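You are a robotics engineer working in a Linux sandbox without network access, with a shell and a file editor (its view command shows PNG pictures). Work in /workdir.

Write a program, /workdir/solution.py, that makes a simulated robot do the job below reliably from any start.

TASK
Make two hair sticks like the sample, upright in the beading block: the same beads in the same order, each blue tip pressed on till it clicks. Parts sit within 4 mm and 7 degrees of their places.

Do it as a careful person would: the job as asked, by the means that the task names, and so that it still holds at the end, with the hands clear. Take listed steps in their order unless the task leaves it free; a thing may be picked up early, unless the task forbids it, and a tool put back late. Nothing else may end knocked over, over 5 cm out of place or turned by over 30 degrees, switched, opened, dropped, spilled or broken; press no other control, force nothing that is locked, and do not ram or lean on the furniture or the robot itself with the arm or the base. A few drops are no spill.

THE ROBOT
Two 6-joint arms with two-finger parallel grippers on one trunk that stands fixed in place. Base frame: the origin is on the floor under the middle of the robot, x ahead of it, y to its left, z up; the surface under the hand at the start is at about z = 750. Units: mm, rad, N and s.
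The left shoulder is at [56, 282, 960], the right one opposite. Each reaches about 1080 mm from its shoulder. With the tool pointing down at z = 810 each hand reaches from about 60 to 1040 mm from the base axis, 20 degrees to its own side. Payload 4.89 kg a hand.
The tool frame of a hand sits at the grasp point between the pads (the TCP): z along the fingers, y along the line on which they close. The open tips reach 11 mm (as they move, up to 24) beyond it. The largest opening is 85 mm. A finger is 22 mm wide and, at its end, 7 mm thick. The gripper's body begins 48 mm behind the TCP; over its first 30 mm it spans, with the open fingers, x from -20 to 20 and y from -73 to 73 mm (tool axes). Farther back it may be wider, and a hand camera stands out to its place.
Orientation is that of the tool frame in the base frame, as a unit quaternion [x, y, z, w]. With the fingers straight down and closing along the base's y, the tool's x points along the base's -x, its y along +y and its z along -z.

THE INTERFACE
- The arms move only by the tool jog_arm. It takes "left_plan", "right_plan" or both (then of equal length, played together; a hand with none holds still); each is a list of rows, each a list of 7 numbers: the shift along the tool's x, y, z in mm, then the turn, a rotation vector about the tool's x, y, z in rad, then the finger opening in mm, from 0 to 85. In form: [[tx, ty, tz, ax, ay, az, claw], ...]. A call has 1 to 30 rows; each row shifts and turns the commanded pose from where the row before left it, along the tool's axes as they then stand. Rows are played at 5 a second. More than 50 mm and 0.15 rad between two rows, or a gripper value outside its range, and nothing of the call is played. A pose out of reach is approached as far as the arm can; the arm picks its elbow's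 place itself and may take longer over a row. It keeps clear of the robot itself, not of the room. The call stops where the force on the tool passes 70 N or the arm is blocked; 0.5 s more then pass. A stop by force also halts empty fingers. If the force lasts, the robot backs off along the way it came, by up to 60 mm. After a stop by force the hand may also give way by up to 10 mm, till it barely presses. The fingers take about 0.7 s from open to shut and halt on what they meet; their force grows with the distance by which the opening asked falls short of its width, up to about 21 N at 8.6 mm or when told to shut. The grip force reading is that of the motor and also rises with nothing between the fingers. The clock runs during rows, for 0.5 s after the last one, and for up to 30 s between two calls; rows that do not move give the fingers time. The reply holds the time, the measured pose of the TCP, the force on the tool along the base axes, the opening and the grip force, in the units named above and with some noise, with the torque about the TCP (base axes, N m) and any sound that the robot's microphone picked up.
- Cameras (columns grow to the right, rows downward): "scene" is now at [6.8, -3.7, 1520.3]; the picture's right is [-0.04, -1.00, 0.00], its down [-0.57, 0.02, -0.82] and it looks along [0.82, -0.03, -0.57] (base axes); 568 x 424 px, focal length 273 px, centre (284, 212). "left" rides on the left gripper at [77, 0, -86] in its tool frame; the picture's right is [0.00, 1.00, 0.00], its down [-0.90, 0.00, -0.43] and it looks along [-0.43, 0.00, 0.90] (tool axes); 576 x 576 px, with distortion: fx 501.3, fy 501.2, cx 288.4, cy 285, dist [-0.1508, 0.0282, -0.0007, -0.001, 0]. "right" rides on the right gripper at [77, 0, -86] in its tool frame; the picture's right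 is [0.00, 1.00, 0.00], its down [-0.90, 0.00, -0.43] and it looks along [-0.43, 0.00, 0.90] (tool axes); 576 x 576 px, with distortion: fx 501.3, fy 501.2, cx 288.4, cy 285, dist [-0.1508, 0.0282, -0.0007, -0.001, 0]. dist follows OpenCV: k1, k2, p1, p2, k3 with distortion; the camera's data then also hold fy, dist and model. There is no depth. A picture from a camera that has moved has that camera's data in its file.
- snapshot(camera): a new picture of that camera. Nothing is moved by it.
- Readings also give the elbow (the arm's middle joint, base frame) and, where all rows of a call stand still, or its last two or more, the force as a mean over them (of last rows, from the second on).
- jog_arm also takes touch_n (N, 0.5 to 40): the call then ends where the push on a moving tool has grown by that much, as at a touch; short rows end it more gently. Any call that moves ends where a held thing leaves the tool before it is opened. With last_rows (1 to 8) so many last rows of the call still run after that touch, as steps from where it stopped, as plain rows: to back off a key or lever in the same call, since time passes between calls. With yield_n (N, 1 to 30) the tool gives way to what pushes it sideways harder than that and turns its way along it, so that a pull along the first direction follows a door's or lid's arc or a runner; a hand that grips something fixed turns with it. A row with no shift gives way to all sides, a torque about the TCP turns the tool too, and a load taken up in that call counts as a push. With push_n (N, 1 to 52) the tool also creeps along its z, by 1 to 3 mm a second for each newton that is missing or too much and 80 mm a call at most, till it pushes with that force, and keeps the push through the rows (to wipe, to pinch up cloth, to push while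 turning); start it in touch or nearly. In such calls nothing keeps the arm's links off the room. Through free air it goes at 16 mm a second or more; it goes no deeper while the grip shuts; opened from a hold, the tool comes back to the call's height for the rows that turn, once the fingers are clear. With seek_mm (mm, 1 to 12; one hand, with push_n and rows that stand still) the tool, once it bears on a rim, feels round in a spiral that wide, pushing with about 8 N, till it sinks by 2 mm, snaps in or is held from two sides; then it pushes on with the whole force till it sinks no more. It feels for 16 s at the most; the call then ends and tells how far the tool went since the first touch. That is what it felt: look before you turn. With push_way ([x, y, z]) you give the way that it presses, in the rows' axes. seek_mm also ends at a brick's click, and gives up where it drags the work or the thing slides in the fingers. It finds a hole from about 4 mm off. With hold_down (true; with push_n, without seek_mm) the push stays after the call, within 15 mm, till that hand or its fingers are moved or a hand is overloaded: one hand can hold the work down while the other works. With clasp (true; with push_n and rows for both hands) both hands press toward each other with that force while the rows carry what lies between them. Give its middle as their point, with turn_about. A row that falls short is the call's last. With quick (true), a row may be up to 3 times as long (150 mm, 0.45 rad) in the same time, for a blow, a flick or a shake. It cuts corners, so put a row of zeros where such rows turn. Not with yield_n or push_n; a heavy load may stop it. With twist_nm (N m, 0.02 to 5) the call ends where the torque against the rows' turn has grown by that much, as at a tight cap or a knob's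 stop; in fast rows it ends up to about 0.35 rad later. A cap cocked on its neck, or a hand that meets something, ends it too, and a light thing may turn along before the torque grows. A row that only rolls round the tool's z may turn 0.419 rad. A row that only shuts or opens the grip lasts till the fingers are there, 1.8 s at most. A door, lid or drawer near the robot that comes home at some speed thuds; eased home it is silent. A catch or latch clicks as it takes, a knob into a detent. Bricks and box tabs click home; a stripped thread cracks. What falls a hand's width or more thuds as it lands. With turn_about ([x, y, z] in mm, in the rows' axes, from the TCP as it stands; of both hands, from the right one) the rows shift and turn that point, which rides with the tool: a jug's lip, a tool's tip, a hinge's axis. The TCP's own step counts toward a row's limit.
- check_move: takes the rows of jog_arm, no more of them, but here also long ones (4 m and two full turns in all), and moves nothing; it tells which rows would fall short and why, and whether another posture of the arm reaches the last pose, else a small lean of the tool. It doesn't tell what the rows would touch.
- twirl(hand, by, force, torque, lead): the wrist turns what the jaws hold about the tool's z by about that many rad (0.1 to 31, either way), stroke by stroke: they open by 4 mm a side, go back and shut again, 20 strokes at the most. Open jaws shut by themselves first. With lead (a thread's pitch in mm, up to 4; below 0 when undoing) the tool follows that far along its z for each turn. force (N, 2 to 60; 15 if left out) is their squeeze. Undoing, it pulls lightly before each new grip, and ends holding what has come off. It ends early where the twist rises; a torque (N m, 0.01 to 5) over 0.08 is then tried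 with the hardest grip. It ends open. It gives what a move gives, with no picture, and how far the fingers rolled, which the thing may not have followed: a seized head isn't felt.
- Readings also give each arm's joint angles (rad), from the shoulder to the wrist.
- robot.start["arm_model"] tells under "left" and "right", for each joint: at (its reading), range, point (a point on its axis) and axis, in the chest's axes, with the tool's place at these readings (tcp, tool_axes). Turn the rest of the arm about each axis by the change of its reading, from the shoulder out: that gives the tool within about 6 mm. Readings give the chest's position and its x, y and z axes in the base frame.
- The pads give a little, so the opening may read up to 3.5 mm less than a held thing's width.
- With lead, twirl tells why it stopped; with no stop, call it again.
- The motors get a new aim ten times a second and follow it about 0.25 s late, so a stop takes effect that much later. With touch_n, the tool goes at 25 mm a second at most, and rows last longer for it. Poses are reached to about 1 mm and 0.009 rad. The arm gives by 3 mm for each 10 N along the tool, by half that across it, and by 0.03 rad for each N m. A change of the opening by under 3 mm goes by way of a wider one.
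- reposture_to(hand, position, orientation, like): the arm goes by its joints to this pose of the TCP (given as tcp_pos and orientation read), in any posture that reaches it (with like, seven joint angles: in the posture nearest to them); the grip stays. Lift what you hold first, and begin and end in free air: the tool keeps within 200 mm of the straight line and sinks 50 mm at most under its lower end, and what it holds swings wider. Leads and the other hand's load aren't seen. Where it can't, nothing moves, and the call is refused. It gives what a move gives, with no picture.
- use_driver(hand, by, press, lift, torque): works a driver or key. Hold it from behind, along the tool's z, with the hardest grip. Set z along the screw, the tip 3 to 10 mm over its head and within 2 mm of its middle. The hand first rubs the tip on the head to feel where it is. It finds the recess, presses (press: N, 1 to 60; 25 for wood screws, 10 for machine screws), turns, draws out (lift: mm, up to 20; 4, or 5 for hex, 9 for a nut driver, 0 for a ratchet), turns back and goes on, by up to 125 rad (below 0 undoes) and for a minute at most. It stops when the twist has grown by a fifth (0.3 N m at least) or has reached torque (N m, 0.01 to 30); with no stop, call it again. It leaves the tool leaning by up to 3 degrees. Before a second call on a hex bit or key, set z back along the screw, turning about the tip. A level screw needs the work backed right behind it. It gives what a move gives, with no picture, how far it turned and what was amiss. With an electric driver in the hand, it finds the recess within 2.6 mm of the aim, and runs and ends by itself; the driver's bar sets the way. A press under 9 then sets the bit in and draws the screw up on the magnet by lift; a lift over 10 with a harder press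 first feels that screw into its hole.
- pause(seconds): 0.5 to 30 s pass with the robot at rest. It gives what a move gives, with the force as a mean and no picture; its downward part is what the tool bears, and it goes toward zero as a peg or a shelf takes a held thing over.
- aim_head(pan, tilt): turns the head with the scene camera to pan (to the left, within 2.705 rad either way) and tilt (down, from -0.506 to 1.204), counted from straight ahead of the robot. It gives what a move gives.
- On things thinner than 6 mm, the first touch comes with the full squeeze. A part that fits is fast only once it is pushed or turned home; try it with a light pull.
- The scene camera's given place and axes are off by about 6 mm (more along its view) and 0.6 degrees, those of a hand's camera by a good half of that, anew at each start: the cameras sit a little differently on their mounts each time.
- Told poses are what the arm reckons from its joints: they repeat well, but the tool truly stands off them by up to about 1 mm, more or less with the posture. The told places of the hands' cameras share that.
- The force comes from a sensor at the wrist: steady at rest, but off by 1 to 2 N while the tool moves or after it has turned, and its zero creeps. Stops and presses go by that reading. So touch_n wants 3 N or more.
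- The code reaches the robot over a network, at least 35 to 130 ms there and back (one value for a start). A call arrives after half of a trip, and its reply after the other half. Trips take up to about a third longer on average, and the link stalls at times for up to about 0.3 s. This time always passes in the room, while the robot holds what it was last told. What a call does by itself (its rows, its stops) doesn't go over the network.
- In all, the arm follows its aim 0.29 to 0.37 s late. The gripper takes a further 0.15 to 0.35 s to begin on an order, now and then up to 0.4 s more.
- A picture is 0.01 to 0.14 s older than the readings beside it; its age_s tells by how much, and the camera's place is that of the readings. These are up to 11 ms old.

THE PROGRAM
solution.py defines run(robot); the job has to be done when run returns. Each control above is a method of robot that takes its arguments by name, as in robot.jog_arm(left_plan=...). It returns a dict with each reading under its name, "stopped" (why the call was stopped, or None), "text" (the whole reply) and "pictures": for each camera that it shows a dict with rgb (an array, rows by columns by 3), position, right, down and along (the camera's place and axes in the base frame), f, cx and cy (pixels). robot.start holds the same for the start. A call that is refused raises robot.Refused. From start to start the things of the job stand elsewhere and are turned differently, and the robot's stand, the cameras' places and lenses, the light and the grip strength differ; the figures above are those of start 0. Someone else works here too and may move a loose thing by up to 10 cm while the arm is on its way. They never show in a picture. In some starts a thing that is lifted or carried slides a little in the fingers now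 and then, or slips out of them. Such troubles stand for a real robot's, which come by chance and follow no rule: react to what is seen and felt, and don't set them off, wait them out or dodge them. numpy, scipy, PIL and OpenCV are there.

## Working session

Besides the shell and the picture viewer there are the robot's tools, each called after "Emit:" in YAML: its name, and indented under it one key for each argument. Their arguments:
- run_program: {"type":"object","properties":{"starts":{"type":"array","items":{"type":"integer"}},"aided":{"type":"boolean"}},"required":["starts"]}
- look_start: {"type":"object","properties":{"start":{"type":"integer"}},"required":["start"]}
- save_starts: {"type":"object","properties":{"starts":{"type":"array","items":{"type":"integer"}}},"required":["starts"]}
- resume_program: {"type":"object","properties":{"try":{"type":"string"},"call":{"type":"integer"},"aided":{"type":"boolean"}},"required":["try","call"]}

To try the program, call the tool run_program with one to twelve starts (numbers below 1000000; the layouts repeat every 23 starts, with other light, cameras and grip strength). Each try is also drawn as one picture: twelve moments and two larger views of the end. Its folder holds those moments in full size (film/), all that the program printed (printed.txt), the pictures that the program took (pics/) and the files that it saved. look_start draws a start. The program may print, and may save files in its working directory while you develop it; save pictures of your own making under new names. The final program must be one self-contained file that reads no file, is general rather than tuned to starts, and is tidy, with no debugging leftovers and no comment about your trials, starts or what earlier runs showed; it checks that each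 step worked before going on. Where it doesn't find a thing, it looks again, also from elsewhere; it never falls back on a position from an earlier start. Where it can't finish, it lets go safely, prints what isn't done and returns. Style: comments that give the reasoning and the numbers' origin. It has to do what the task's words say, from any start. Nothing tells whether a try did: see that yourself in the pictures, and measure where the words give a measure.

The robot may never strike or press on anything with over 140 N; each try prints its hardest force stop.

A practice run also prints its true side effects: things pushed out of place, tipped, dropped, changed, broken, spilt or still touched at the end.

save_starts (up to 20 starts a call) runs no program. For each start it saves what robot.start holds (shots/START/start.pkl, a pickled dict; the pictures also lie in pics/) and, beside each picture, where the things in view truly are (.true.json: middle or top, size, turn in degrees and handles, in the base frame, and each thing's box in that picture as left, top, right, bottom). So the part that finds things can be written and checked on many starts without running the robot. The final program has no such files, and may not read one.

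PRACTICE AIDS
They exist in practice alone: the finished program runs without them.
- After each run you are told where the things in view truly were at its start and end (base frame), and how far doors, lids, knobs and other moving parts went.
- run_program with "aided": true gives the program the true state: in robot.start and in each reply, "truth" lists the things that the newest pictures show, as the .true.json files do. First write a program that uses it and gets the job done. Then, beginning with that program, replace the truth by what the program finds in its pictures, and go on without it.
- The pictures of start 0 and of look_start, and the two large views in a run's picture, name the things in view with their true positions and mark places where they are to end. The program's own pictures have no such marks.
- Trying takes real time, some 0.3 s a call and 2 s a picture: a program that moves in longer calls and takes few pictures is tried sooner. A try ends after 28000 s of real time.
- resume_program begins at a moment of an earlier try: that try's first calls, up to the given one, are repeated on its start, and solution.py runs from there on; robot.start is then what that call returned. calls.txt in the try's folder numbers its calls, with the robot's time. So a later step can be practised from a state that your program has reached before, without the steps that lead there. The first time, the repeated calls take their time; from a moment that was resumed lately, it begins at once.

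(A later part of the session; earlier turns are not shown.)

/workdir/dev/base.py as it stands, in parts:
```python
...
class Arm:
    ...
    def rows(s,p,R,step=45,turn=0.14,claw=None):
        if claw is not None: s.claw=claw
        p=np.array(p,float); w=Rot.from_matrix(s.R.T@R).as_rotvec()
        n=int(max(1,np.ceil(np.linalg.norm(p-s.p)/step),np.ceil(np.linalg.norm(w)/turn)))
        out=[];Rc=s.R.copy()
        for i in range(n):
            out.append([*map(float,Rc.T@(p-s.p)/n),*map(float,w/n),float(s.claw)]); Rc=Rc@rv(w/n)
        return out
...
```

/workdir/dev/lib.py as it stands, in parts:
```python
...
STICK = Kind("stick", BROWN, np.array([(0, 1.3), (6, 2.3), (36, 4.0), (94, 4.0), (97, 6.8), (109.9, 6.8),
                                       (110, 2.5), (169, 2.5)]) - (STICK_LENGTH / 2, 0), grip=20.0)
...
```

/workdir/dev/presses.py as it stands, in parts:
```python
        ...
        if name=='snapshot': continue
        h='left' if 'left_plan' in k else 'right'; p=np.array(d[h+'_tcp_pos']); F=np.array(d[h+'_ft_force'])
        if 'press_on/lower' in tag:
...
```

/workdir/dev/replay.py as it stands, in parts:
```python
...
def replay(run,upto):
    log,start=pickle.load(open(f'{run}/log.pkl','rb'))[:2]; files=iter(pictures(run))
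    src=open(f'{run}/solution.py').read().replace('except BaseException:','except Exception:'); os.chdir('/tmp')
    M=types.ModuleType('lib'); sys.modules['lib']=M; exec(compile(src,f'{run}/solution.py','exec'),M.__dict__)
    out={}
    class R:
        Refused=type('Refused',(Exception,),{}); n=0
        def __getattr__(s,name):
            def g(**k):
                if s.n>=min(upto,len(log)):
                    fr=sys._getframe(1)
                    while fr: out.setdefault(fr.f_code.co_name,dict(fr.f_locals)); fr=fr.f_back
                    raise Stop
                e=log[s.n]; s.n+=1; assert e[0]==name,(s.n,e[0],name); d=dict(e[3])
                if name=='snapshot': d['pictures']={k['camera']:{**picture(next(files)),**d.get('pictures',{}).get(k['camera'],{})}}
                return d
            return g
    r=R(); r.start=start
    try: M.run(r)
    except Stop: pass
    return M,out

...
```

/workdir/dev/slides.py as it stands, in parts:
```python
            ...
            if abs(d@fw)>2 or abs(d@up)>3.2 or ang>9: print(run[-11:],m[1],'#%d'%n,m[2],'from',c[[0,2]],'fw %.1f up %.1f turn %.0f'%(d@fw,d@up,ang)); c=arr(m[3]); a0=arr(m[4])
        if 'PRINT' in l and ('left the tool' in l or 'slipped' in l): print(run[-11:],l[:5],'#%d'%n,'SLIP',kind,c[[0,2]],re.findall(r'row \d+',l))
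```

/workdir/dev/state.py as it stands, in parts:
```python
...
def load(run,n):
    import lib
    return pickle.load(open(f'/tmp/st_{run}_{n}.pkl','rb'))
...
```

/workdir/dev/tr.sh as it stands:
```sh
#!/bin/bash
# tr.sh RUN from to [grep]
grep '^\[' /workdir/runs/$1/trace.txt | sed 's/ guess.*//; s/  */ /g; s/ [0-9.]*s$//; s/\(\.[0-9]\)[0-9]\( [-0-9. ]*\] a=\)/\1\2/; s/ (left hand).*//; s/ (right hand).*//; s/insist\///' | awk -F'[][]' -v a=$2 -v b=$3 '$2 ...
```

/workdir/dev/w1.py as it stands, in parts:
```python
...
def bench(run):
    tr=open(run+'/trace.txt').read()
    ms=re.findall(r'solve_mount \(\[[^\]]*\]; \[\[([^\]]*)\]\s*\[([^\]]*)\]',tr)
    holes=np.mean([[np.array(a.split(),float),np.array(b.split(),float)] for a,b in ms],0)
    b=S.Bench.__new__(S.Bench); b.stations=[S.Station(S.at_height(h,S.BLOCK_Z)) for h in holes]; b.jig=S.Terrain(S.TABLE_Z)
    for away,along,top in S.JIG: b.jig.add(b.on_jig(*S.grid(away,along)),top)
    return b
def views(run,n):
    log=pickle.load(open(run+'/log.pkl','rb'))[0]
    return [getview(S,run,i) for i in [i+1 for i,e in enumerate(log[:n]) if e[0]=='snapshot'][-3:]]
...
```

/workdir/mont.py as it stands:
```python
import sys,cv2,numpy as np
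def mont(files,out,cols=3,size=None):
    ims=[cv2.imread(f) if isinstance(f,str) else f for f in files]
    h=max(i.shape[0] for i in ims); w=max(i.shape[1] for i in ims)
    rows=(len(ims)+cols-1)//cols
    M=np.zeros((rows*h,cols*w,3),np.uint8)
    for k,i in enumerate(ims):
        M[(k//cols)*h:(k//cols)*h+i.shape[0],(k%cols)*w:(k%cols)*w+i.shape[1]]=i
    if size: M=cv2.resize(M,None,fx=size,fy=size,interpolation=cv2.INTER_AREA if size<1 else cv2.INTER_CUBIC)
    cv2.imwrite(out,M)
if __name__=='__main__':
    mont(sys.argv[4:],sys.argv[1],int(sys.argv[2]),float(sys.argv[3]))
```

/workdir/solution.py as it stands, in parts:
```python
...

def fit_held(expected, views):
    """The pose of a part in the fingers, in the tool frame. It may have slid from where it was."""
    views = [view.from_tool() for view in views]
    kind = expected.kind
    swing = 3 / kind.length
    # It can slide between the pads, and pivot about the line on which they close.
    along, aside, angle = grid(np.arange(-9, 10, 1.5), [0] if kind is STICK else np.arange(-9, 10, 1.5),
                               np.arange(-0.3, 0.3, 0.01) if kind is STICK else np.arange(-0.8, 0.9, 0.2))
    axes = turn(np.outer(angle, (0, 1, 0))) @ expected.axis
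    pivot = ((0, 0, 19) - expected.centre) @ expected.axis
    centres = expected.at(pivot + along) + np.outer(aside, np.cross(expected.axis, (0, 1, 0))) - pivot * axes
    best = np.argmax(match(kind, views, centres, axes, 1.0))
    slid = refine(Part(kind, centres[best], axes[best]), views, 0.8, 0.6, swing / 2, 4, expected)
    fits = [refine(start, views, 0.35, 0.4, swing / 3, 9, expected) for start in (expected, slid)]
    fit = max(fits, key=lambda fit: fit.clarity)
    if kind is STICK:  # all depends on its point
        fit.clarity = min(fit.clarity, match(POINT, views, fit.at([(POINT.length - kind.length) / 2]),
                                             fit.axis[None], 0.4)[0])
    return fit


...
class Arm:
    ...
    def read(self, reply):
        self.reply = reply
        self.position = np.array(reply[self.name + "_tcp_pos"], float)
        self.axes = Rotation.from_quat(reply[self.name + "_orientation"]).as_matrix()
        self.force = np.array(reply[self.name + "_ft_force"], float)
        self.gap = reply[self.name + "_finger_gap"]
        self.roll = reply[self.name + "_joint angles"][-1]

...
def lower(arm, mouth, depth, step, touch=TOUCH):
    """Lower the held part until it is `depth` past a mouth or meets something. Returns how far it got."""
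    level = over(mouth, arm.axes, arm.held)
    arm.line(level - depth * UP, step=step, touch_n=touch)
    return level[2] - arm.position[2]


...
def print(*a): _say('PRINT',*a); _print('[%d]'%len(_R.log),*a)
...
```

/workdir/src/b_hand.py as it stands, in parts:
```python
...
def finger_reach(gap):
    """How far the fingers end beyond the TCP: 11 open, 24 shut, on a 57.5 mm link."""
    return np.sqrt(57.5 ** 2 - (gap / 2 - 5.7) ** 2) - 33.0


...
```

View /tmp/m.png

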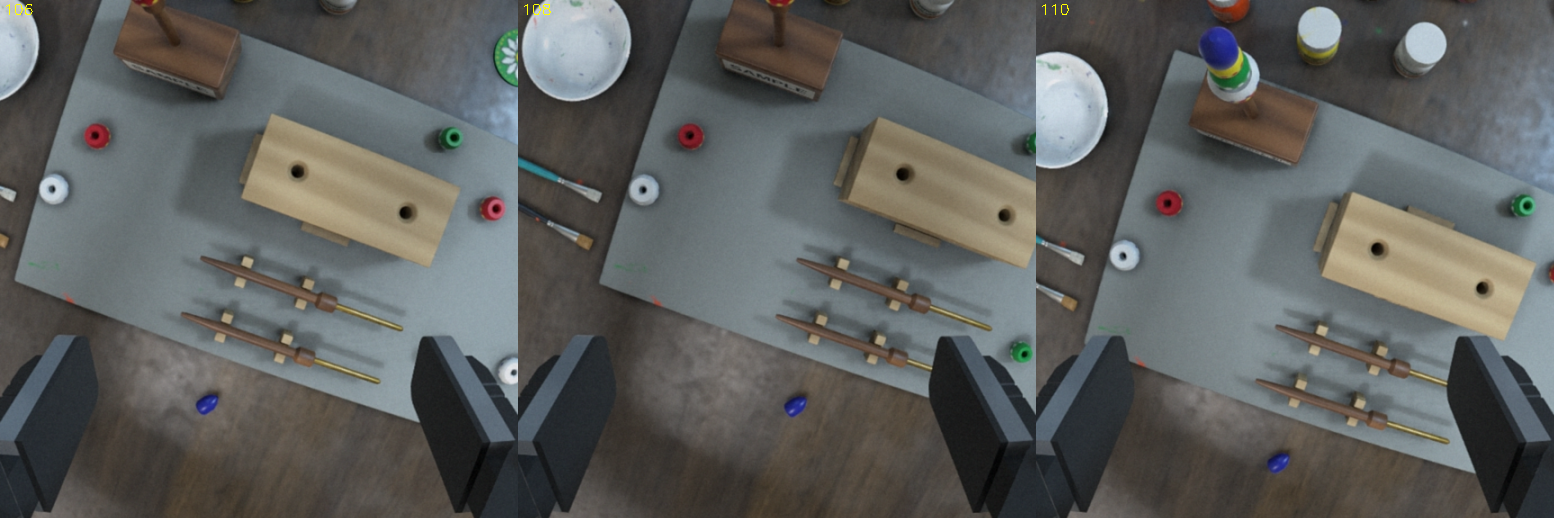

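```bash
cd /workdir; cat > /tmp/sl.py <<'E'
import glob,pickle,re,numpy as np
from scipy.spatial.transform import Rotation as R
np.set_printoptions(precision=0,suppress=True,linewidth=200)
for run in sorted(glob.glob('/workdir/runs/*')):
    try: log=pickle.load(open(run+'/log.pkl','rb'))[0]; tr=open(run+'/trace.txt').read().splitlines()
    except Exception: continue
    if 'drop injection' in open(run+'/solution.py').read().lower(): pass
    for n,(name,tag,k,d) in enumerate(log):
        st=d.get('stopped') or ''
        if 'left the tool' not in st: continue
        h='left' if 'left_plan' in k else 'right'; rows=np.array(k[h+'_plan']); r=int(re.search(r'row (\d+)',st).group(1))
        p=np.array(log[n-1][3][h+'_tcp_pos']); A=R.from_quat(log[n-1][3][h+'_orientation']).as_matrix(); P=[p]; AA=[A]
        for row in rows:
            p=p+A@row[:3]; A=A@R.from_rotvec(row[3:6]).as_matrix(); P.append(p); AA.append(A)
        P=np.array(P); j=max(r-4,1); j=min(j,len(P)-1)
        kind=[l for l in tr if l.startswith('[') and int(l[1:l.index(']')])<=n+1 and 'fit_held' in l]
        kind=re.search(r'fit_held (.*?) c=',kind[-1]).group(1) if kind else '?'
        thuds=['thud' in log[m][3].get('text','') for m in range(n,min(n+3,len(log)))]
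        ex=[re.search(r'c=(\[.*?\])',l).group(1) for l in tr if l.startswith('[') and int(l[1:l.index(']')])>n+1 and ' examine '+kind in l][:2]
        print(run[-12:],n+1,kind[:6],tag.split('/')[-3][:8],'row',r,'/',len(rows),'at',P[j],'v',(P[j]-P[j-1])*5,'z',(AA[j][:,2]*10),'thud',''.join('01'[t] for t in thuds),'next',[np.array([float(x) for x in e[1:-1].split()]).round().astype(int).tolist()[:2] for e in ex])
E
python3 /tmp/sl.py
```

```text
s/014_start1 280 red be line_up row 1 / 12 at [747. 230. 843.] v [-10. -82. 111.] z [ 1. -6. -8.] thud 000 next [[652, -37]]
/015_start11 138 stick line_up row 1 / 30 at [746.  18. 828.] v [ 8.  1. 24.] z [ 0.  7. -7.] thud 000 next [[745, 49]]
s/015_start2 195 stick line_up row 11 / 17 at [723. 226. 912.] v [ 11. -49.  65.] z [-1. -4. -9.] thud 000 next []
s/015_start2 460 white  line_up row 22 / 22 at [763. 186. 956.] v [47. 74. 32.] z [-0. -6. -8.] thud 100 next []Traceback (most recent call last):
  File "/tmp/sl.py", line 12, in <module>
    p=np.array(log[n-1][3][h+'_tcp_pos']); A=R.from_quat(log[n-1][3][h+'_orientation']).as_matrix(); P=[p]; AA=[A]
               ~~~~~~~~~~~^^^^^^^^^^^^^^
KeyError: 'right_tcp_pos'
```

```bash
cd /workdir; sed -i "s/p=np.array(log\[n-1\]\[3\]\[h+'_tcp_pos'\]); A=R.from_quat(log\[n-1\]\[3\]\[h+'_orientation'\])/q=next(e[3] for e in log[n-1::-1] if h+'_tcp_pos' in e[3]); p=np.array(q[h+'_tcp_pos']); A=R.from_quat(q[h+'_orientation'])/" /tmp/sl.py; python3 /tmp/sl.py | sed 's/  */ /g; s/\. / /g; s/\.\]/]/g'
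```

```text
s/014_start1 280 red be line_up row 1 / 12 at [747 230 843] v [-10 -82 111] z [ 1 -6 -8] thud 000 next [[652, -37]]
/015_start11 138 stick line_up row 1 / 30 at [746 18 828] v [ 8 1 24] z [ 0 7 -7] thud 000 next [[745, 49]]
s/015_start2 195 stick line_up row 11 / 17 at [723 226 912] v [ 11 -49 65] z [-1 -4 -9] thud 000 next []
s/015_start2 460 white line_up row 22 / 22 at [763 186 956] v [47 74 32] z [-0 -6 -8] thud 100 next []
/015_start20 426 red be line_up row 3 / 7 at [870 40 964] v [ 8 -9 4] z [ 9 -3 -4] thud 110 next []
/016_start13 126 stick line_up row 8 / 25 at [778 -77 919] v [ -0 0 112] z [ 2 6 -8] thud 000 next [[792, -49], [745, -50]]
/016_start13 186 stick line_up row 12 / 24 at [765 -57 866] v [17 16 25] z [ 4 3 -9] thud 000 next [[769, -38], [740, -166]]
017_start101 667 blue t travel row 26 / 26 at [789 211 949] v [ 32 -11 31] z [-0 -6 -8] thud 100 next [[790, 272]]
018_start121 443 white line_up row 20 / 25 at [800 54 923] v [ 20 -20 32] z [-0 -5 -8] thud 100 next [[695, -6]]
018_start121 571 yellow line_up row 9 / 9 at [813 68 918] v [ 28 -86 97] z [ 3 -5 -8] thud 100 next [[848, 69]]
018_start123 552 blue t line_up row 11 / 30 at [ 716 -171 865] v [ 2 41 31] z [-2 3 -9] thud 000 next [[689, -164], [688, -69]]
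018_start123 617 blue t line_up row 20 / 28 at [723 -1 906] v [13 23 27] z [ 7 -0 -8] thud 000 next [[793, 125]]
018_start125 193 red be line_up row 24 / 26 at [809 98 970] v [ 21 -54 39] z [ 2 -4 -9] thud 100 next [[815, 67], [739, -19]]
018_start125 428 red be line_up row 22 / 30 at [762 -4 937] v [-14 21 12] z [ 7 -2 -7] thud 100 next [[869, -98]]
018_start125 486 white line_up row 16 / 18 at [ 898 -13 1001] v [-20 85 -0] z [ 2 6 -8] thud 100 next [[846, -52]]
019_start129 124 yellow set_down row 17 / 17 at [800 299 868] v [-67 132 0] z [ 3 1 -10] thud 000 next [[883, -46], [590, 278]]
020_start150 499 blue t line_up row 23 / 23 at [737 251 975] v [0 0 0] z [-1 -4 -9] thud 100 next [[733, 301], [704, 316]]
020_start155 182 stick line_up row 9 / 24 at [763 -69 851] v [18 14 25] z [ 2 5 -8] thud 000 next [[773, -44], [741, -121]]
020_start155 507 green line_up row 9 / 9 at [841 87 919] v [ 53 -74 97] z [ 4 -4 -8] thud 100 next [[817, 127]]
020_start158 140 blue t set_claw row 2 / 2 at [869 117 785] v [0 0 0] z [ 5 -4 -8] thud 000 next [[930, 83], [755, -146]]
021_start197 180 stick line_up row 9 / 24 at [763 -68 849] v [18 14 25] z [ 2 5 -8] thud 000 next [[775, -49], [740, -121]]
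021_start197 478 white line_up row 9 / 9 at [820 47 917] v [ 24 -42 97] z [ 1 -6 -8] thud 000 next [[834, 162]]
022_start208 190 stick set_down row 9 / 24 at [743 48 865] v [-12 -16 -0] z [ 3 0 -9] thud 100 next [[771, 101], [771, 102]]
022_start208 403 green line_up row 8 / 8 at [847 -41 910] v [ -2 89 111] z [ 2 6 -8] thud 100 next [[703, 297], [846, -51]]
022_start212 164 stick line_up row 12 / 26 at [765 -70 885] v [20 14 17] z [ 2 6 -8] thud 000 next [[597, 81], [741, 24]]
022_start212 189 stick line_up row 21 / 30 at [719 36 885] v [ 43 -10 21] z [ 6 -3 -8] thud 100 next [[741, 24], [741, 58]]
022_start212 412 blue t line_up row 9 / 19 at [ 769 -199 865] v [25 31 43] z [-2 4 -9] thud 000 next [[793, 177], [751, -201]]
022_start219 102 yellow set_down row 11 / 17 at [786 200 867] v [-83 85 -0] z [ 5 1 -9] thud 010 next [[699, -30]]
022_start223 231 white line_up row 8 / 12 at [735 69 909] v [-29 -86 111] z [ 6 2 -8] thud 110 next [[689, -194]]
022_start224 149 stick line_up row 11 / 22 at [792 -71 864] v [ 5 4 25] z [ 3 2 -9] thud 000 next [[745, -50], [794, -67]]
022_start228 291 yellow line_up row 11 / 11 at [767 32 959] v [ 33 -27 24] z [ 7 1 -7] thud 100 next [[816, 5], [763, 134]]
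```

```bash
cd /workdir; W=190 dev/tr.sh 022_start208 150 262 | grep -v -E "sight_mouth|lower|slide_in"; python3 dev/show.py 022_start208 162 166;  python3 dev/show.py 022_start208 207 212; python3 dev/show.py 022_start208 222 226
```

```text
[151] set_down None
[158] examine stick c=[741.4 100.12 773.22] a=[-0. -1. -0.01] cl=1.63 cr=0.65
[158] plan_grasp left p=[738.99 68.4 790.31] z=[ 0.11 0.56 -0.82] y=[ 0.99 -0.01 0.13] open=25.6 final=True held=[16.67 0. 32.04] [-0.83 0. -0.55]
[161] refind stick c=[741.0 100.25 773.22] a=[-0. -1. -0.01] cl=2.12 cr=0.80
[164] pick gap=13.6 held=[16.92 -0. 32.53]
[165] PRINT Trying again: the stick has slipped out of the fingers.
[180] examine stick c=[769.7 96.55 764.5 ] a=[ 0.03 -1. 0.05] cl=1.43 cr=0.74
[180] plan_grasp left p=[762.32 55.44 787.08] z=[ 0.38 0.05 -0.92] y=[-0.92 -0.04 -0.38] open=13.0 final=False held=[-39.84 -0. 25.84] [ 1. -0. -0.09]
[183] refind stick c=[770.0 96.04 764.5 ] a=[ 0.03 -1. 0.05] cl=1.44 cr=0.83
[186] pick gap=4.8 held=[-39.61 -0. 25.87]
[188] fit_held stick c=[-39.5 -0.43 25.97] a=[ 1. -0. -0.09] cl=0.00 cr=0.00
[189] fit_held stick c=[-39.4 -0.44 26.16] a=[ 1. -0. -0.08] cl=0.00 cr=0.00
[190] STOPPED make_sticks/add/set_down/travel/play stopped in row 9
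[190] HEARD make_sticks/add/set_down/travel/play ['heard: thud']
[190] set_down SETBACK the left arm did not arrive: stopped in row 9
[190] PRINT Trying again: the left arm did not arrive: stopped in row 9
[204] examine stick c=[770.6 101.18 775.62] a=[-0.02 -0.99 -0.1 ] cl=1.03 cr=0.60
[204] plan_grasp left p=[763.22 81.05 790.72] z=[ 0.38 0.01 -0.92] y=[-0.92 0.05 -0.38] open=18.6 final=False held=[-19.95 0. 17.04] [ 1. -0. 0.07]
[207] refind stick c=[771.1 100.92 775.62] a=[-0.02 -0.99 -0.1 ] cl=0.82 cr=0.72
[212] PRINT Trying again: the fingers closed to 0.0 mm, which is not the stick.
[219] examine stick c=[770.7 102.13 764.33] a=[ 0.02 -1. 0.04] cl=1.40 cr=0.77
[219] plan_grasp left p=[763.17 58.49 786.46] z=[ 0.38 -0.02 -0.92] y=[-0.92 -0.03 -0.38] open=10.0 final=False held=[-44.15 -0. 22.43] [ 1. 0. -0.01]
[222] refind stick c=[771.1 102.33 764.33] a=[ 0.02 -1. 0.04] cl=1.45 cr=0.84
[225] pick gap=4.8 held=[-43.52 -0. 22.56]
[226] PRINT Trying again: the stick has slipped out of the fingers.
[240] examine stick c=[768.6 101.53 764.29] a=[-0.01 -1. 0.04] cl=1.41 cr=0.75
[240] plan_grasp left p=[762.82 58.44 786.89] z=[ 0.26 -0.03 -0.97] y=[-0.97 -0. -0.26] open=17.0 final=False held=[-43.85 -0. 21.87] [ 1. -0. -0.01]
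[243] refind stick c=[769.2 102.29 764.29] a=[-0.01 -1. 0.04] cl=1.46 cr=0.84
[246] pick gap=4.8 held=[-43.99 -0. 22.03]
[248] fit_held stick c=[-44.3 0.09 22.17] a=[ 1. -0.01 -0. ] cl=0.00 cr=0.00
[249] fit_held stick c=[-43.4 0.06 22.18] a=[ 1. -0.01 0.02] cl=0.00 cr=0.00
[252] STOPPED make_sticks/add/set_down/line/play stopped in row 8
[254] set_down None
[261] examine stick c=[748.3 -4.86 764.3 ] a=[-1. -0.02 0.04] cl=1.57 cr=0.73
[261] plan_grasp left p=[720.92 -5.27 785.94] z=[ 0.62 0.01 -0.79] y=[ 0.02 -1. 0. ] open=25.6 final=True held=[ 8.26 0. 33.92] [-0.76 0. -0.65]
162 390 take_hold/line l 8 [738.7, 68.1, 795.5] F [-0.6, -0.1, 0.2] gap 25.3  
163 391 take_hold/line l 5 [738.8, 68.1, 790.7] F [0.3, -0.2, -0.4] gap 25.3  
164 393 set_claw/settle l 2 [738.9, 68.1, 790.8] F [1.4, -0.7, 0.0] gap 13.6  
165 394 pick/line l 4 [733.7, 67.9, 826.3] F [0.1, -0.5, -0.8] gap 0.0  
166 396 set_claw/settle l 2 [733.7, 67.9, 826.2] F [0.7, -0.4, -0.5] gap 12.0  
207 snap left
208 476 take_hold/line l 8 [762.1, 81.3, 795.6] F [-0.3, 0.3, -0.1] gap 18.4  
209 477 take_hold/line l 5 [764.3, 81.3, 790.9] F [0.4, -0.2, -0.2] gap 18.9  
210 479 set_claw/settle l 2 [764.2, 81.1, 792.5] F [-0.7, -0.1, 2.4] gap 0.0  
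211 480 set_claw/settle l 2 [764.3, 81.1, 790.8] F [-0.2, 0.7, -0.4] gap 18.9  
212 481 take_hold/line l 2 [750.4, 82.5, 824.1] F [0.3, -0.2, -0.5] gap 18.9  
222 snap left
223 506 take_hold/line l 8 [762.2, 58.7, 791.0] F [0.1, -0.1, -0.4] gap 9.9  
224 507 take_hold/line l 5 [763.4, 59.3, 786.5] F [0.0, 0.3, -0.4] gap 9.9  
225 509 set_claw/settle l 2 [764.2, 59.0, 786.4] F [-0.4, 0.5, -0.1] gap 4.8  
226 510 pick/line l 4 [749.5, 58.2, 819.6] F [-0.2, 0.6, -0.6] gap 0.0  
```

```bash
cd /workdir; cat src/h_plan.py
```

```text
# ---------------------------------------------------------------------------
# Choosing how to hold a thing, and how to put it in place
# ---------------------------------------------------------------------------
@dataclass
class Station:
    """A hole of the block, with what stands in it."""
    hole: np.ndarray
    built: list = field(default_factory=list)  # kinds, from the stick up
    name: str = ""
    in_doubt: bool = False  # the next part was brought here, and may or may not be in place

    @property
    def beads(self):
        return [kind for kind in self.built if kind in BEADS]

    @property
    def mouth(self):
        """Where the next thing's lower end begins to go in or on."""
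        return at_height(self.hole, PIN_Z if self.built else BLOCK_Z)

    @property
    def depth(self):
        """How far down it goes from there."""
        return PIN_Z - STACK_Z - sum(kind.length for kind in self.beads) if self.built else HOLE_DEPTH


@dataclass
class Grasp:
    arm: Arm
    position: np.ndarray
    axes: np.ndarray
    opening: float
    width: float
    held: Part  # in the tool frame
    final: bool  # whether the part can go in place as it is then held
    cost: float  # under 2 for a roomy grasp, over 4 for one that is not final

    LIFT = 36.0

    @property
    def above(self):
        return self.position + self.LIFT * across(UP, self.axes[:, 1])


@dataclass
class Delivery:
    axes: np.ndarray
    lookouts: np.ndarray  # two tool positions from which the mouth is seen past the fingers
    depth: float  # how far the hand can follow the thing down


def in_tool(part, position, axes):
    return Part(part.kind, (part.centre - position) @ axes, part.axis @ axes)


def righted(axes, held):
    """The tool axes nearest to the given ones that bring a held part upright."""
    axis = axes @ held.axis
    return turn(unit(np.cross(axis, UP)) * np.arccos(np.clip(axis[..., 2:], -1, 1))) @ axes


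def over(mouth, axes, held):
    """The tool's position with the held part's lower end at a mouth."""
    return mouth - axes @ held.at(-held.kind.length / 2)


def plan_delivery(arm, terrain, station, held):
    """From which side to bring a held part to a station; None if it cannot be done."""
    if abs(held.axis[1]) > 0.5:  # held by its ends
        return None
    lean = np.arctan2(held.axis[0], -held.axis[2])
    closing = heading(np.arange(0, 360, 6) * DEG)
    axes = righted(tool_axes(closing, np.full(len(closing), lean)), held)
    start = over(station.mouth, axes, held)
    # The flatter the hand lies, the farther it must draw back to have the mouth in the picture, clear of the fingers.
    back = 20 + 150 * max(-lean - 46 * DEG, 0) if held.kind is STICK else 36 + 75 * max(lean - 38 * DEG, 0)
    behind = start + 14 * UP - back * across(axes[..., 2], UP)
    lookouts = np.stack([behind + 30 * closing, behind - 30 * closing], 1)
    hand = hand_points(2 * held.kind.radius, 2 * held.kind.radius + SLACK)
    good = np.all([arm.can_stand(terrain, position, axes, hand, 8)
                   for position in (lookouts[:, 0], lookouts[:, 1], start + 14 * UP, start)], 0)
    depths = np.linspace(0, station.depth + 3, 9)
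    free = np.cumprod([arm.can_stand(terrain, start - depth * UP, axes, hand, 8) for depth in depths[1:]], 0)
    depth = depths[free.sum(0)]
    cost = arm.effort(start + 14 * UP, axes) - depth / 25
    cost[~good | (depth < min(station.depth, 40 if held.kind is STICK else 16))] = np.inf
    best = np.argmin(cost)
    return Delivery(axes[best], lookouts[best], depth[best]) if cost[best] < np.inf else None


def grips(part):
    """Tool axes for gripping a part, and the lean at which each then holds it upright (NaN: by its ends)."""
    round_it = circle(np.zeros(3), part.axis, 1.0, 48)[:-1]
    if abs(part.axis[2]) < 0.99:  # the two level directions must be among them
        level = unit(np.cross(part.axis, UP))
        round_it = turn(np.outer(np.arange(0, 360, 7.5) * DEG, part.axis)) @ level
    closing = np.concatenate([round_it] + [[part.axis, -part.axis]] * (part.kind is not STICK))
    which, lean = grid(np.flatnonzero(abs(closing[:, 2]) < np.sin(32 * DEG)), np.arange(-46, 55, 4) * DEG)
    axes = tool_axes(closing[which], lean)
    axis = part.axis @ axes
    if part.kind in BEADS:  # either end may be on top
        axis *= np.where(axis[:, 2:] > 0, -1, 1)
    return axes, axis, np.where(abs(axis[:, 1]) > 0.5, np.nan, np.arctan2(axis[:, 0], -axis[:, 2]))


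def plan_grasp(arms, terrain, part, station, station_terrain):
    """The best way to take a part, or None. If need be it is one that only serves to set it down anew."""
    variants = [(part, part.kind.grip)]
    if part.kind is STICK:  # by the shaft or the pin
        variants += [(part, height) for height in (0, 40, -25, 60, -50)]
    else:  # a little askew; the pads will square it up
        askew = unit(circle(part.axis, part.axis, np.tan(10 * DEG), 6)[1:])
        variants += [(replace(part, axis=axis), part.kind.grip) for axis in askew]
    for variant, height in variants:
        if grasp := best_grasp(arms, terrain, variant, height, station, station_terrain):
            return grasp
    return None


def best_grasp(arms, terrain, part, height, station, station_terrain):
    """The best grasp of a part at a height above its centre, or None."""
    kind, spot = part.kind, part.at(height)
    axes, held_axes, upright_lean = grips(part)
    by_ends = np.isnan(upright_lean)
    widths = np.where(by_ends, kind.length, 2 * np.interp(height, *kind.profile.T))
    # A stick goes in with the camera under the hand, where it sees the point. At 38 degrees
    # the other way the camera looks right down a bead's bore, and measures its place best.
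    ideal, least, most = np.array((-46, -58, -40) if kind is STICK else (38, 20, 66)) * DEG
    final = (upright_lean > least) & (upright_lean < most) & (height == kind.grip)
    base_cost = (np.where(final, 5 * (upright_lean - ideal) ** 2, 4.0) + 1.5 * by_ends + 3 * abs(axes[:, 2, 1])
                 + ~final * (1 + axes[:, 2, 2]))
    base_cost += sum(1.5 * (abs(axes[..., 1] @ closing) > np.cos(20 * DEG)) for closing in part.tried)

    # A leaning pad reaches down to a low part with one corner only. Take as much of the pad as there is room for.
    cost, positions, openings = np.full(len(axes), np.inf), np.zeros((len(axes), 3)), np.zeros(len(axes))
    in_reach = np.any([arm.posture(spot - 30 * axes[..., 2], axes).stretch < STRETCH_LIMIT + 15 for arm in arms], 0)
    clearances = ((SLACK, 8, 0), (SLACK, 3, 0.3), (8, 2, 0.8), (5, 1, 1.6))
    for width, (slack, margin, tightness) in itertools.product(set(widths), clearances):
        some = np.flatnonzero((widths == width) & in_reach)
        tips = np.concatenate([box_points(hand_boxes(width + gap)[0], 3) for gap in (0, slack)])
        offsets = placed(tips, np.zeros(3), axes[some]).astype(np.float32)
        for inset, corner in itertools.product((6, 4.5, 3.5, 2.8, 2.2), (0, 0.5, 1)):
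            on_pad = np.zeros((len(some), 3)) + (0, 0, finger_reach(width) - inset)
            on_pad[:, 0] = -np.sign(axes[some, 2, 0]) * corner * (PAD_HALF_WIDTH - inset - 0.5)
            tool = np.where(by_ends[some, None], part.centre, spot) - dot(axes[some], on_pad[:, None])
            price = base_cost[some] + tightness + 8 / inset ** 2 + 0.1 * corner
            better = price < cost[some]
            for stride in (23, 1):  # a few points rule out most
                room = terrain.headroom(offsets[better, ::stride] + tool[better, None], margin)
                better[better] = room.min(1) > 0.7
            for table, value in ((cost, price), (positions, tool), (openings, np.full(len(some), width + slack))):
                table[some[better]] = value[better]

    options, above = [], positions + Grasp.LIFT * across(UP, axes[..., 1])
    for arm, opening, (margin, tightness) in itertools.product(arms, set(openings) - {0}, ((6, 0), (2, 1.5))):
        some = np.flatnonzero(openings == opening)
        some = some[arm.can_stand(terrain, positions[some], axes[some], hand_points(opening, fingertips=False), margin)]
        some = some[arm.can_stand(terrain, above[some], axes[some], hand_points(opening), margin)]
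        prices = (cost[some] + tightness + arm.effort(positions[some], axes[some]) + 0.3 * arm.parked
                  + 0.5 * terrain.hides(spot, above[some] + axes[some] @ CAMERA_PLACE, 10, 5))
        options += [(price + extra, arm, k, extra == 0 and final[k])
                    for price, k in zip(prices, some) for extra in (0, 4)]

    deliverable = {}
    for price, arm, k, direct in sorted(options, key=lambda option: option[0]):
        held = replace(in_tool(part, positions[k], axes[k]), axis=held_axes[k])
        key = arm, np.round(upright_lean[k] / (2 * DEG))
        if direct and key not in deliverable:
            deliverable[key] = plan_delivery(arm, station_terrain, station, held) is not None
        if not direct or deliverable[key]:
            return Grasp(arm, positions[k], axes[k], openings[k], widths[k], held, direct, price)
    return None


def plan_set_down(arm, terrain, spots):
    """A pose that leaves the held part at one of some free spots, well placed for the next grip."""
    held = arm.held
    facing, lean = grid(np.arange(0, 360, 10) * DEG, np.arange(-46, 47, 2) * DEG)
    axes = tool_axes(heading(facing), lean)
    axis = axes @ held.axis
    tilt = np.arccos(np.clip(abs(axis[:, 2]) if held.kind in BEADS else axis[:, 2], -1, 1)) / DEG
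    centre_height = held.kind.extent(axis, -UP)
    fingers = placed(box_points(hand_boxes(arm.gap)[0], 40) - held.centre, np.zeros(3), axes)
    drop = np.maximum(1 - fingers[..., 2].min(1) - centre_height, 0)
    for spot in spots:
        # Standing is best. A lying thing is gripped from its upper end, so that end should face the arm.
        lying = 2.5 + abs(tilt - 90) / 5 - axis @ across(arm.shoulder - spot, UP)
        positions = spot + (centre_height + drop)[:, None] * UP - axes @ held.centre
        cost = (lying if held.kind is STICK else np.minimum(lying, tilt / 6)) + drop / 1.5 + arm.effort(positions, axes)
        good = (arm.can_stand(terrain, positions, axes, hand_points(arm.gap + SLACK, fingertips=False), 4)
                & arm.can_stand(terrain, positions + Grasp.LIFT * UP, axes, arm.bulk, 4)
                & (terrain.headroom(placed(held.surface[::5], positions, axes), 8).min(1) > -0.5)
                & (cost < cost.min() + 1.2))
        if good.any():
            best = np.flatnonzero(good)[np.argmin(cost[good])]
            return positions[best], axes[best]
    raise Setback(f"there is no free spot for the {held.kind.name}")
```

```bash
cd /workdir; cat > /tmp/sg.py <<'E'
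import glob,pickle,re,numpy as np,sys
sys.path.insert(0,'/workdir/dev'); import lib as S
np.set_printoptions(precision=1,suppress=True,linewidth=200)
V=lambda s:np.array([float(x) for x in s.strip('[]').split()])
print(S.STICK.grip,S.finger_reach(13.6),S.STICK.profile.tolist())
out=[]
for run in sorted(glob.glob('/workdir/runs/0[12]*')):
    if run.split('/')[-1][:3] not in('016','018','020','021','022'): continue
    try: tr=[l for l in open(run+'/trace.txt').read().splitlines() if l.startswith('[')]
    except Exception: continue
    for i,l in enumerate(tr):
        m=re.search(r'pick gap=(13.[3-9]|14.[01]) ',l)
        if not m: continue
        g=[x for x in tr[:i] if 'plan_grasp' in x][-1]
        if 'stick' not in [x for x in tr[:i] if 'examine' in x][-1]: continue
        v=re.findall(r'\[[-0-9. ]+\]',g)[1:]; p,z,y,c,a=map(V,v)
        nxt=tr[i+1:i+4]; slip=any('left the tool' in x or 'slipped' in x for x in nxt)
        f=[x for x in tr[i+1:i+6] if 'fit_held' in x]
        ff=[(lambda w:(V(w[1])+V(w[2])*S.STICK.grip)[[0,2]])(re.findall(r'\[[-0-9. ]+\]',x)) for x in f[:2]]
        out.append((slip,(c+a*S.STICK.grip)[2],run.split('/')[-1].replace('start',''),l[:5],g.split()[2][0],(c+a*S.STICK.grip)[[0,2]],'yz',y[2],'F' if 'True' in g else '-',*ff))
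out.sort(key=lambda o:o[1])
print(len(out))
for o in out:
    if o[0] or o[1]>20.5: print('SLIP' if o[0] else '    ',*o[2:])
import collections; print(collections.Counter((round(o[1]),o[0]) for o in out))
E
python3 /tmp/sg.py; cat src/b_hand.py
```

```text
20.0 24.48947729802385 [[-84.5, 1.3], [-78.5, 2.3], [-48.5, 4.0], [9.5, 4.0], [12.5, 6.8], [25.400000000000006, 6.8], [25.5, 2.5], [84.5, 2.5]]
87
SLIP 022_212 [161] r [ 0.1 18.5] yz 0.0 F [ 0.  18.3]
     018_120 [144] r [-7.  20.9] yz 0.13 F [-7.4 21.5] [-7.5 21.5]
SLIP 022_212 [186] l [-6.9 20.9] yz -0.0 F [-7.5 20. ]
     016_19 [124] l [-7.  20.9] yz 0.13 F [-7.3 21.7] [-7.4 21.7]
     021_185 [168] l [-7.1 20.9] yz 0.26 F [-6.2 22.2] [-6.3 22.5]
     021_188 [119] l [ 0.  20.9] yz 0.13 F [ 0.1 21. ] [-0.2 21.7]
     016_21 [97]  l [-0.1 20.9] yz 0.13 F [ 0.3 21.5] [ 0.2 21.4]
     021_192 [106] r [-7.1 20.9] yz 0.13 F [-6.6 21.3] [-6.6 21.3]
     016_22 [118] l [-7.1 20.9] yz 0.13 F [-6.9 21.4] [-7.  21.5]
     018_123 [104] r [-7.  20.9] yz 0.13 F [-7.3 20.9] [-7.3 20.8]
     018_124 [152] l [-0.1 20.9] yz 0.13 F [ 0.8 21.1] [ 0.9 21. ]
     020_159 [97]  l [-3.6 20.9] yz 0.13 F [-3.9 21.2] [-3.9 21.3]
SLIP 022_224 [146] r [-7.  20.9] yz 0.13 F [-7.3 21.3]
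     018_124 [119] l [-3.5 20.9] yz 0.13 F [-3.  21.3] [-2.9 21.2]
     018_118 [167] r [-0.  20.9] yz 0.13 F [-0.3 20.8] [-0.3 20.8]
     022_219 [122] l [-7.1 21. ] yz 0.13 F [-6.3 20.6] [-6.3 20.7]
     021_193 [119] l [-0. 21.] yz 0.13 F [ 1.1 21.3] [ 1.  21.2]
     021_203 [125] l [-0. 21.] yz 0.13 F [-0. 21.] [-0.1 21.2]
     021_206 [124] l [-7. 21.] yz 0.13 F [-6.7 21.1] [-6.7 21. ]
     016_12 [97]  l [ 0.1 21. ] yz 0.13 F [ 0.5 21.4] [ 0.4 21.6]
     020_157 [124] l [-7. 21.] yz 0.13 F [-6.9 21.9] [-6.8 21.8]
SLIP 021_198 [141] l [-3.5 21. ] yz 0.13 F
     021_204 [174] l [-0. 21.] yz 0.26 F [-0.5 21.1] [-0.6 21.3]
     022_213 [145] r [-3.5 21. ] yz 0.13 F [-3.4 21.4] [-3.3 21.3]
     020_168 [119] r [-3.6 21. ] yz 0.13 F [-2.8 21.8] [-2.8 21.8]
     018_115 [139] l [-7. 21.] yz 0.13 F [-7.2 22.2] [-7.1 22.2]
SLIP 022_208 [164] l [ 0.1 21. ] yz 0.13 F
     020_158 [224] r [-7.  21.1] yz 0.13 F [-7.1 20.1] [-7.1 20.1]
     018_117 [126] l [-3.4 21.1] yz 0.13 F [-2.8 21.5] [-2.8 21.5]
     022_212 [230] l [-7.  21.1] yz 0.0 F [-7.1 22.6] [-6.1 22.2]
     016_15 [106] r [ 0.1 21.1] yz 0.13 F [ 1.6 21.5] [ 1.5 21.5]
SLIP 016_13 [183] r [-0.  21.1] yz 0.13 F [-0.7 21.2]
     022_228 [97]  l [-7.  21.1] yz 0.13 F [-7.3 21.1] [-7.3 21.2]
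     020_151 [123] r [-7.  21.1] yz 0.13 F [-7.3 21.9] [-7.1 21.7]
     022_217 [126] r [-3.5 21.1] yz 0.13 F [-3.6 21. ] [-3.4 20.8]
     016_16 [128] r [-7.8 21.6] yz 0.13 F [-7.4 22.1] [-7.4 22. ]
     018_122 [120] r [-3.8 21.6] yz 0.13 F [-5.1 22.1] [-4.9 21.9]
     022_214 [119] r [-3.9 21.6] yz 0.13 F [-3.7 22.5] [-3.9 22.6]
     022_223 [126] r [-3.9 21.6] yz 0.13 F [-3.7 21.9] [-3.7 21.9]
     022_227 [173] r [-7.6 21.6] yz 0.26 F [-8.  22.1] [-7.8 21.9]
     016_20 [150] r [-3.9 21.7] yz 0.13 F [-4.  21.8] [-4.1 21.8]
     018_119 [119] l [-0.  21.7] yz 0.13 F [ 0.1 21.8] [ 0.2 21.7]
     020_150 [119] l [-3.9 21.7] yz 0.13 F [-2.9 22.2] [-2.9 22. ]
     020_160 [118] l [-3.9 21.7] yz 0.13 F [-3.6 22.4] [-3.3 22.1]
     018_126 [105] r [-3.9 21.7] yz 0.13 F [-3.  22.1] [-2.9 21.8]
     018_121 [146] r [-3.9 21.7] yz 0.13 F [-2.8 21.8] [-2.8 21.8]
     020_152 [141] l [-3.8 21.7] yz 0.13 F [-4.3 22.9] [-3.8 22.5]
     022_212 [128] r [-0.  21.7] yz 0.13 F [ 0.6 21.3] [ 0.4 21.4]
     016_5 [144] r [-0.  21.7] yz 0.13 F [ 0.4 22.3] [ 0.4 22.1]
     021_195 [99]  r [-3.9 21.7] yz 0.13 F [-2.3 21.6] [-2.3 21.9]
     018_116 [140] l [-3.9 21.7] yz 0.13 F [-4.5 23. ] [-4.3 22.6]
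     021_187 [167] r [-0.  21.7] yz 0.13 F [ 0.4 21.6] [ 0.2 21.7]
     021_197 [144] r [-3.8 21.7] yz 0.13 F [-2.8 22.1] [-2.9 21.9]
     022_209 [118] l [-7.7 21.7] yz 0.26 F [-7.3 22.5] [-7.9 23. ]
     016_17 [130] r [-3.9 21.7] yz 0.13 F [-4.6 21.6] [-4.7 21.5]
     020_154 [128] r [-3.9 21.7] yz 0.13 F [-4.8 22.3] [-4.8 22.2]
     022_224 [203] r [-8.3 22.2] yz 0.38 F [-8.3 22.3] [-8.2 22.2]
     018_125 [119] l [-0.  22.2] yz 0.26 F [ 0.5 22. ] [ 0.6 21.7]
Counter({(21, False): 29, (22, False): 23, (18, False): 12, (20, False): 10, (19, False): 7, (21, True): 5, (19, True): 1})
# ---------------------------------------------------------------------------
# The hand's shape, in the tool frame
# ---------------------------------------------------------------------------
OPEN = 85.0
SLACK = 12.0  # how much wider than a part the fingers open round it
PAD_HALF_WIDTH = 11.0
CAMERA_PLACE = np.array([77.0, 0.0, -86.0])
CAMERA_AXES = unit([[0, 1, 0], [-0.902, 0, -0.431], [-0.431, 0, 0.902]])  # right, down, along


def finger_reach(gap):
    """How far the fingers end beyond the TCP: 11 open, 24 shut, on a 57.5 mm link."""
    return np.sqrt(57.5 ** 2 - (gap / 2 - 5.7) ** 2) - 33.0


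def hand_boxes(gap):
    """Boxes (x, y and z range) round the fingertips, and round the rest of the hand."""
    end, inner = finger_reach(gap), gap / 2

    def pair(half_width, thickness, start, stop):
        return [((-half_width, half_width), (side * inner, side * (inner + thickness)),
                 (end - start, end - stop)) for side in (1, -1)]

    tips = pair(PAD_HALF_WIDTH, 7.5, 38, 0) + pair(8, 14, 38, 5)  # pads, their backing
    wide = 62 + 0.14 * gap  # across the knuckles
    rest = pair(20, 16, 62, 37)  # inner links
    rest += pair(14, min(37, wide - inner), 52, 40) + pair(14, min(46, wide - inner), 68, 52)  # outer links
    rest += [((-14, 14), (-wide, wide), (-80, end - 68)),  # knuckles
             ((-20, 20), (-44, 44), (-80, end - 62)),  # palm
             ((-55, 42), (-44, 44), (-150, -80)),  # motor housing
             ((40, 98), (-16, 16), (-125, -80)),  # camera on its bracket
             ((-48, 48), (-48, 48), (-290, -150))]  # last wrist link
    return tips, rest


def box_points(boxes, spacing):
    """Points on the faces of boxes."""
    clouds = []
    for box in boxes:
        points = np.stack(grid(*[np.linspace(a, b, int(abs(b - a) / spacing) + 2) for a, b in box]), -1)
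        clouds.append(points[np.isclose(points[:, :, None], box).any((1, 2))])
    return np.concatenate(clouds)


def hand_points(*gaps, fingertips=True):
    """Points all over the hand, with the fingers at each of some gaps."""
    boxes = [hand_boxes(gap) for gap in gaps]
    clouds = [box_points(rest, 16) for _, rest in boxes] + [box_points(tips, 10) for tips, _ in boxes if fingertips]
    return np.unique(np.concatenate(clouds), axis=0)


def placed(points, position, axes):
    """Tool-frame points in the base frame, for one pose or a stack of poses."""
    return position[..., None, :] + points @ np.swapaxes(axes, -1, -2)
```

```bash
cd /workdir; cat > /tmp/sp.py <<'E'
import glob,pickle,re,numpy as np,sys
from scipy.spatial.transform import Rotation as R
np.set_printoptions(precision=0,suppress=True,linewidth=200)
V=lambda s:np.array([float(x) for x in s.strip('[]').split()])
I=lambda v:v.round().astype(int).tolist()
for a in sys.argv[1:]:
    run,n=a.split(':'); n=int(n)-1; run='/workdir/runs/'+run
    log=pickle.load(open(run+'/log.pkl','rb'))[0]; tr=[l for l in open(run+'/trace.txt').read().splitlines() if l.startswith('[') and int(l[1:l.index(']')])<=n]
    name,tag,k,d=log[n]; h='left' if 'left_plan' in k else 'right'; rows=np.array(k[h+'_plan'])
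    f=[l for l in tr if 'fit_held' in l][-1]; w=re.findall(r'\[[-0-9. ]+\]',f); c,ax=V(w[1]),V(w[2])
    print(a,d['stopped'][:18],[re.sub(' +',' ',l)[:170] for l in tr if 'plan_grasp' in l or 'pick' in l][-2:], f[:90], 'F',d[h+'_ft_force'],d[h+'_tcp_pos'])
    q=next(e[3] for e in log[n-1::-1] if h+'_tcp_pos' in e[3]); p=np.array(q[h+'_tcp_pos']); A=R.from_quat(q[h+'_orientation']).as_matrix()
    r=int(re.search(r'row (\d+)',d['stopped']).group(1)); print('  time',d['time']-q['time'],q[h+'_joint angles'],d[h+'_joint angles'])
    for j,row in enumerate(rows[:r+1]):
        if j%2==0: print('  ',j,'tcp',I(p),'point',I(p+A@(c-84.5*ax)),'pin',I(p+A@(c+84.5*ax)))
        p=p+A@row[:3]; A=A@R.from_rotvec(row[3:6]).as_matrix()
E
python3 /tmp/sp.py 021_start197:180 022_start212:164 022_start224:149 016_start13:186
```

```text
021_start197:180 stopped in row 9 ( ['[171] plan_grasp right p=[745.16 -81.46 787.59] z=[ 0. 0.67 -0.74] y=[ 1. -0. 0.] open=25.6 final=True held=[14.85 -0. 31.89] [-0.74 -0. -0.67] 1.9s', '[177] pick gap=13.2 held=[14.53 0. 32.09]'] [179] fit_held stick c=[15.03  0.12 32.83] a=[-0.74  0.01 -0.67] cl=1.72 cr=0.00  0.6s F [2.2, -0.1, 0.2] [770.8, -62.3, 859.5]
  time 4.0 [0.061, 0.792, 0.0, 1.506, 2.351, 0.838, 1.655] [0.18, 0.73, 0.0, 1.497, 2.571, 1.189, 1.4]
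   0 tcp [745, -82, 824] point [745, 36, 809] pin [746, -133, 810]
   2 tcp [752, -76, 834] point [746, 40, 811] pin [759, -128, 824]
   4 tcp [759, -71, 844] point [749, 42, 809] pin [771, -122, 840]
   6 tcp [767, -65, 854] point [753, 42, 806] pin [781, -116, 857]
   8 tcp [774, -59, 864] point [761, 40, 802] pin [791, -109, 875]
022_start212:164 stopped in row 12  ['[155] plan_grasp right p=[744.76 -83.75 786.81] z=[-0. 0.72 -0.69] y=[1. 0.01 0. ] open=25.6 final=True held=[13.86 0. 32.91] [-0.69 0. -0.72] 1.1s', '[161] pick gap=13.3 held=[14.01 -0. 32.93]'] [163] fit_held stick c=[13.82 -0.18 32.71] a=[-0.69  0.   -0.72] cl=1.66 cr=0.00  0.5s F [-0.3, 1.5, 0.1] [770.8, -65.7, 889.8]
  time 4.100000000000023 [0.04, 0.803, 0.0, 1.52, 2.36, 0.768, 1.621] [0.15, 0.693, 0.0, 1.487, 2.499, 1.098, 1.401]
   0 tcp [745, -84, 823] point [744, 34, 810] pin [745, -135, 811]
   2 tcp [745, -84, 868] point [744, 34, 855] pin [745, -135, 856]
   4 tcp [749, -81, 871] point [745, 36, 854] pin [752, -132, 861]
   6 tcp [757, -75, 878] point [748, 39, 850] pin [764, -127, 873]
   8 tcp [765, -70, 885] point [753, 40, 843] pin [776, -121, 887]
   10 tcp [772, -64, 892] point [761, 39, 835] pin [786, -114, 901]
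   12 tcp [780, -58, 898] point [770, 35, 827] pin [795, -105, 917]
022_start224:149 stopped in row 11  ['[139] plan_grasp right p=[788.78 -75.8 794.75] z=[ 0.11 0.56 -0.82] y=[0.99 0. 0.13] open=25.6 final=True held=[ 9.61 -0. 32.13] [-0.83 0. -0.56] 1.0s', '[146] pick gap=13.6 held=[ 9.34 -0. 32.18]'] [148] fit_held stick c=[ 9.29  0.13 32.47] a=[-0.83  0.01 -0.56] cl=1.86 cr=0.00  0.3s F [2.1, -1.2, -1.9] [794.6, -69.4, 875.5]
  time 3.8000000000000114 [0.105, 0.817, 0.0, 1.421, 2.438, 0.991, 1.693] [0.302, 0.749, 0.0, 1.4, 2.56, 1.646, 1.477]
   0 tcp [784, -76, 830] point [786, 34, 808] pin [788, -135, 808]
   2 tcp [787, -75, 840] point [786, 33, 808] pin [795, -135, 825]
   4 tcp [789, -73, 850] point [787, 30, 805] pin [801, -134, 843]
   6 tcp [791, -72, 859] point [790, 25, 801] pin [806, -133, 862]
   8 tcp [793, -70, 869] point [795, 16, 797] pin [809, -129, 882]
   10 tcp [795, -69, 879] point [800, 4, 794] pin [811, -124, 903]
016_start13:186 stopped in row 12  ['[176] plan_grasp right p=[742.78 -82.69 789.91] z=[ 0.1 0.62 -0.78] y=[0.99 0.01 0.13] open=25.6 final=True held=[15.78 0. 33.27] [-0.79 0. -0.61] 1.9s', '[183] pick gap=13.5 held=[15.14 -0. 33.08]'] [185] fit_held stick c=[15.12 -0.14 33.35] a=[-0.79  0.01 -0.61] cl=1.80 cr=0.00 ERR=[ 0.3 F [0.7, 0.4, 1.8] [771.7, -50.7, 876.6]
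  time 3.900000000000034 [0.084, 0.75, 0.0, 1.597, 2.536, 0.922, 1.667] [0.281, 0.705, 0.0, 1.536, 2.744, 1.477, 1.302]
   0 tcp [738, -82, 826] point [739, 35, 810] pin [742, -134, 809]
   2 tcp [745, -76, 836] point [740, 39, 810] pin [754, -128, 824]
   4 tcp [752, -69, 846] point [743, 42, 808] pin [765, -122, 841]
   6 tcp [758, -63, 856] point [748, 43, 805] pin [775, -115, 858]
   8 tcp [765, -57, 866] point [755, 41, 801] pin [784, -107, 877]
   10 tcp [772, -51, 876] point [764, 37, 797] pin [792, -98, 895]
   12 tcp [778, -44, 886] point [775, 30, 795] pin [798, -87, 914]
```

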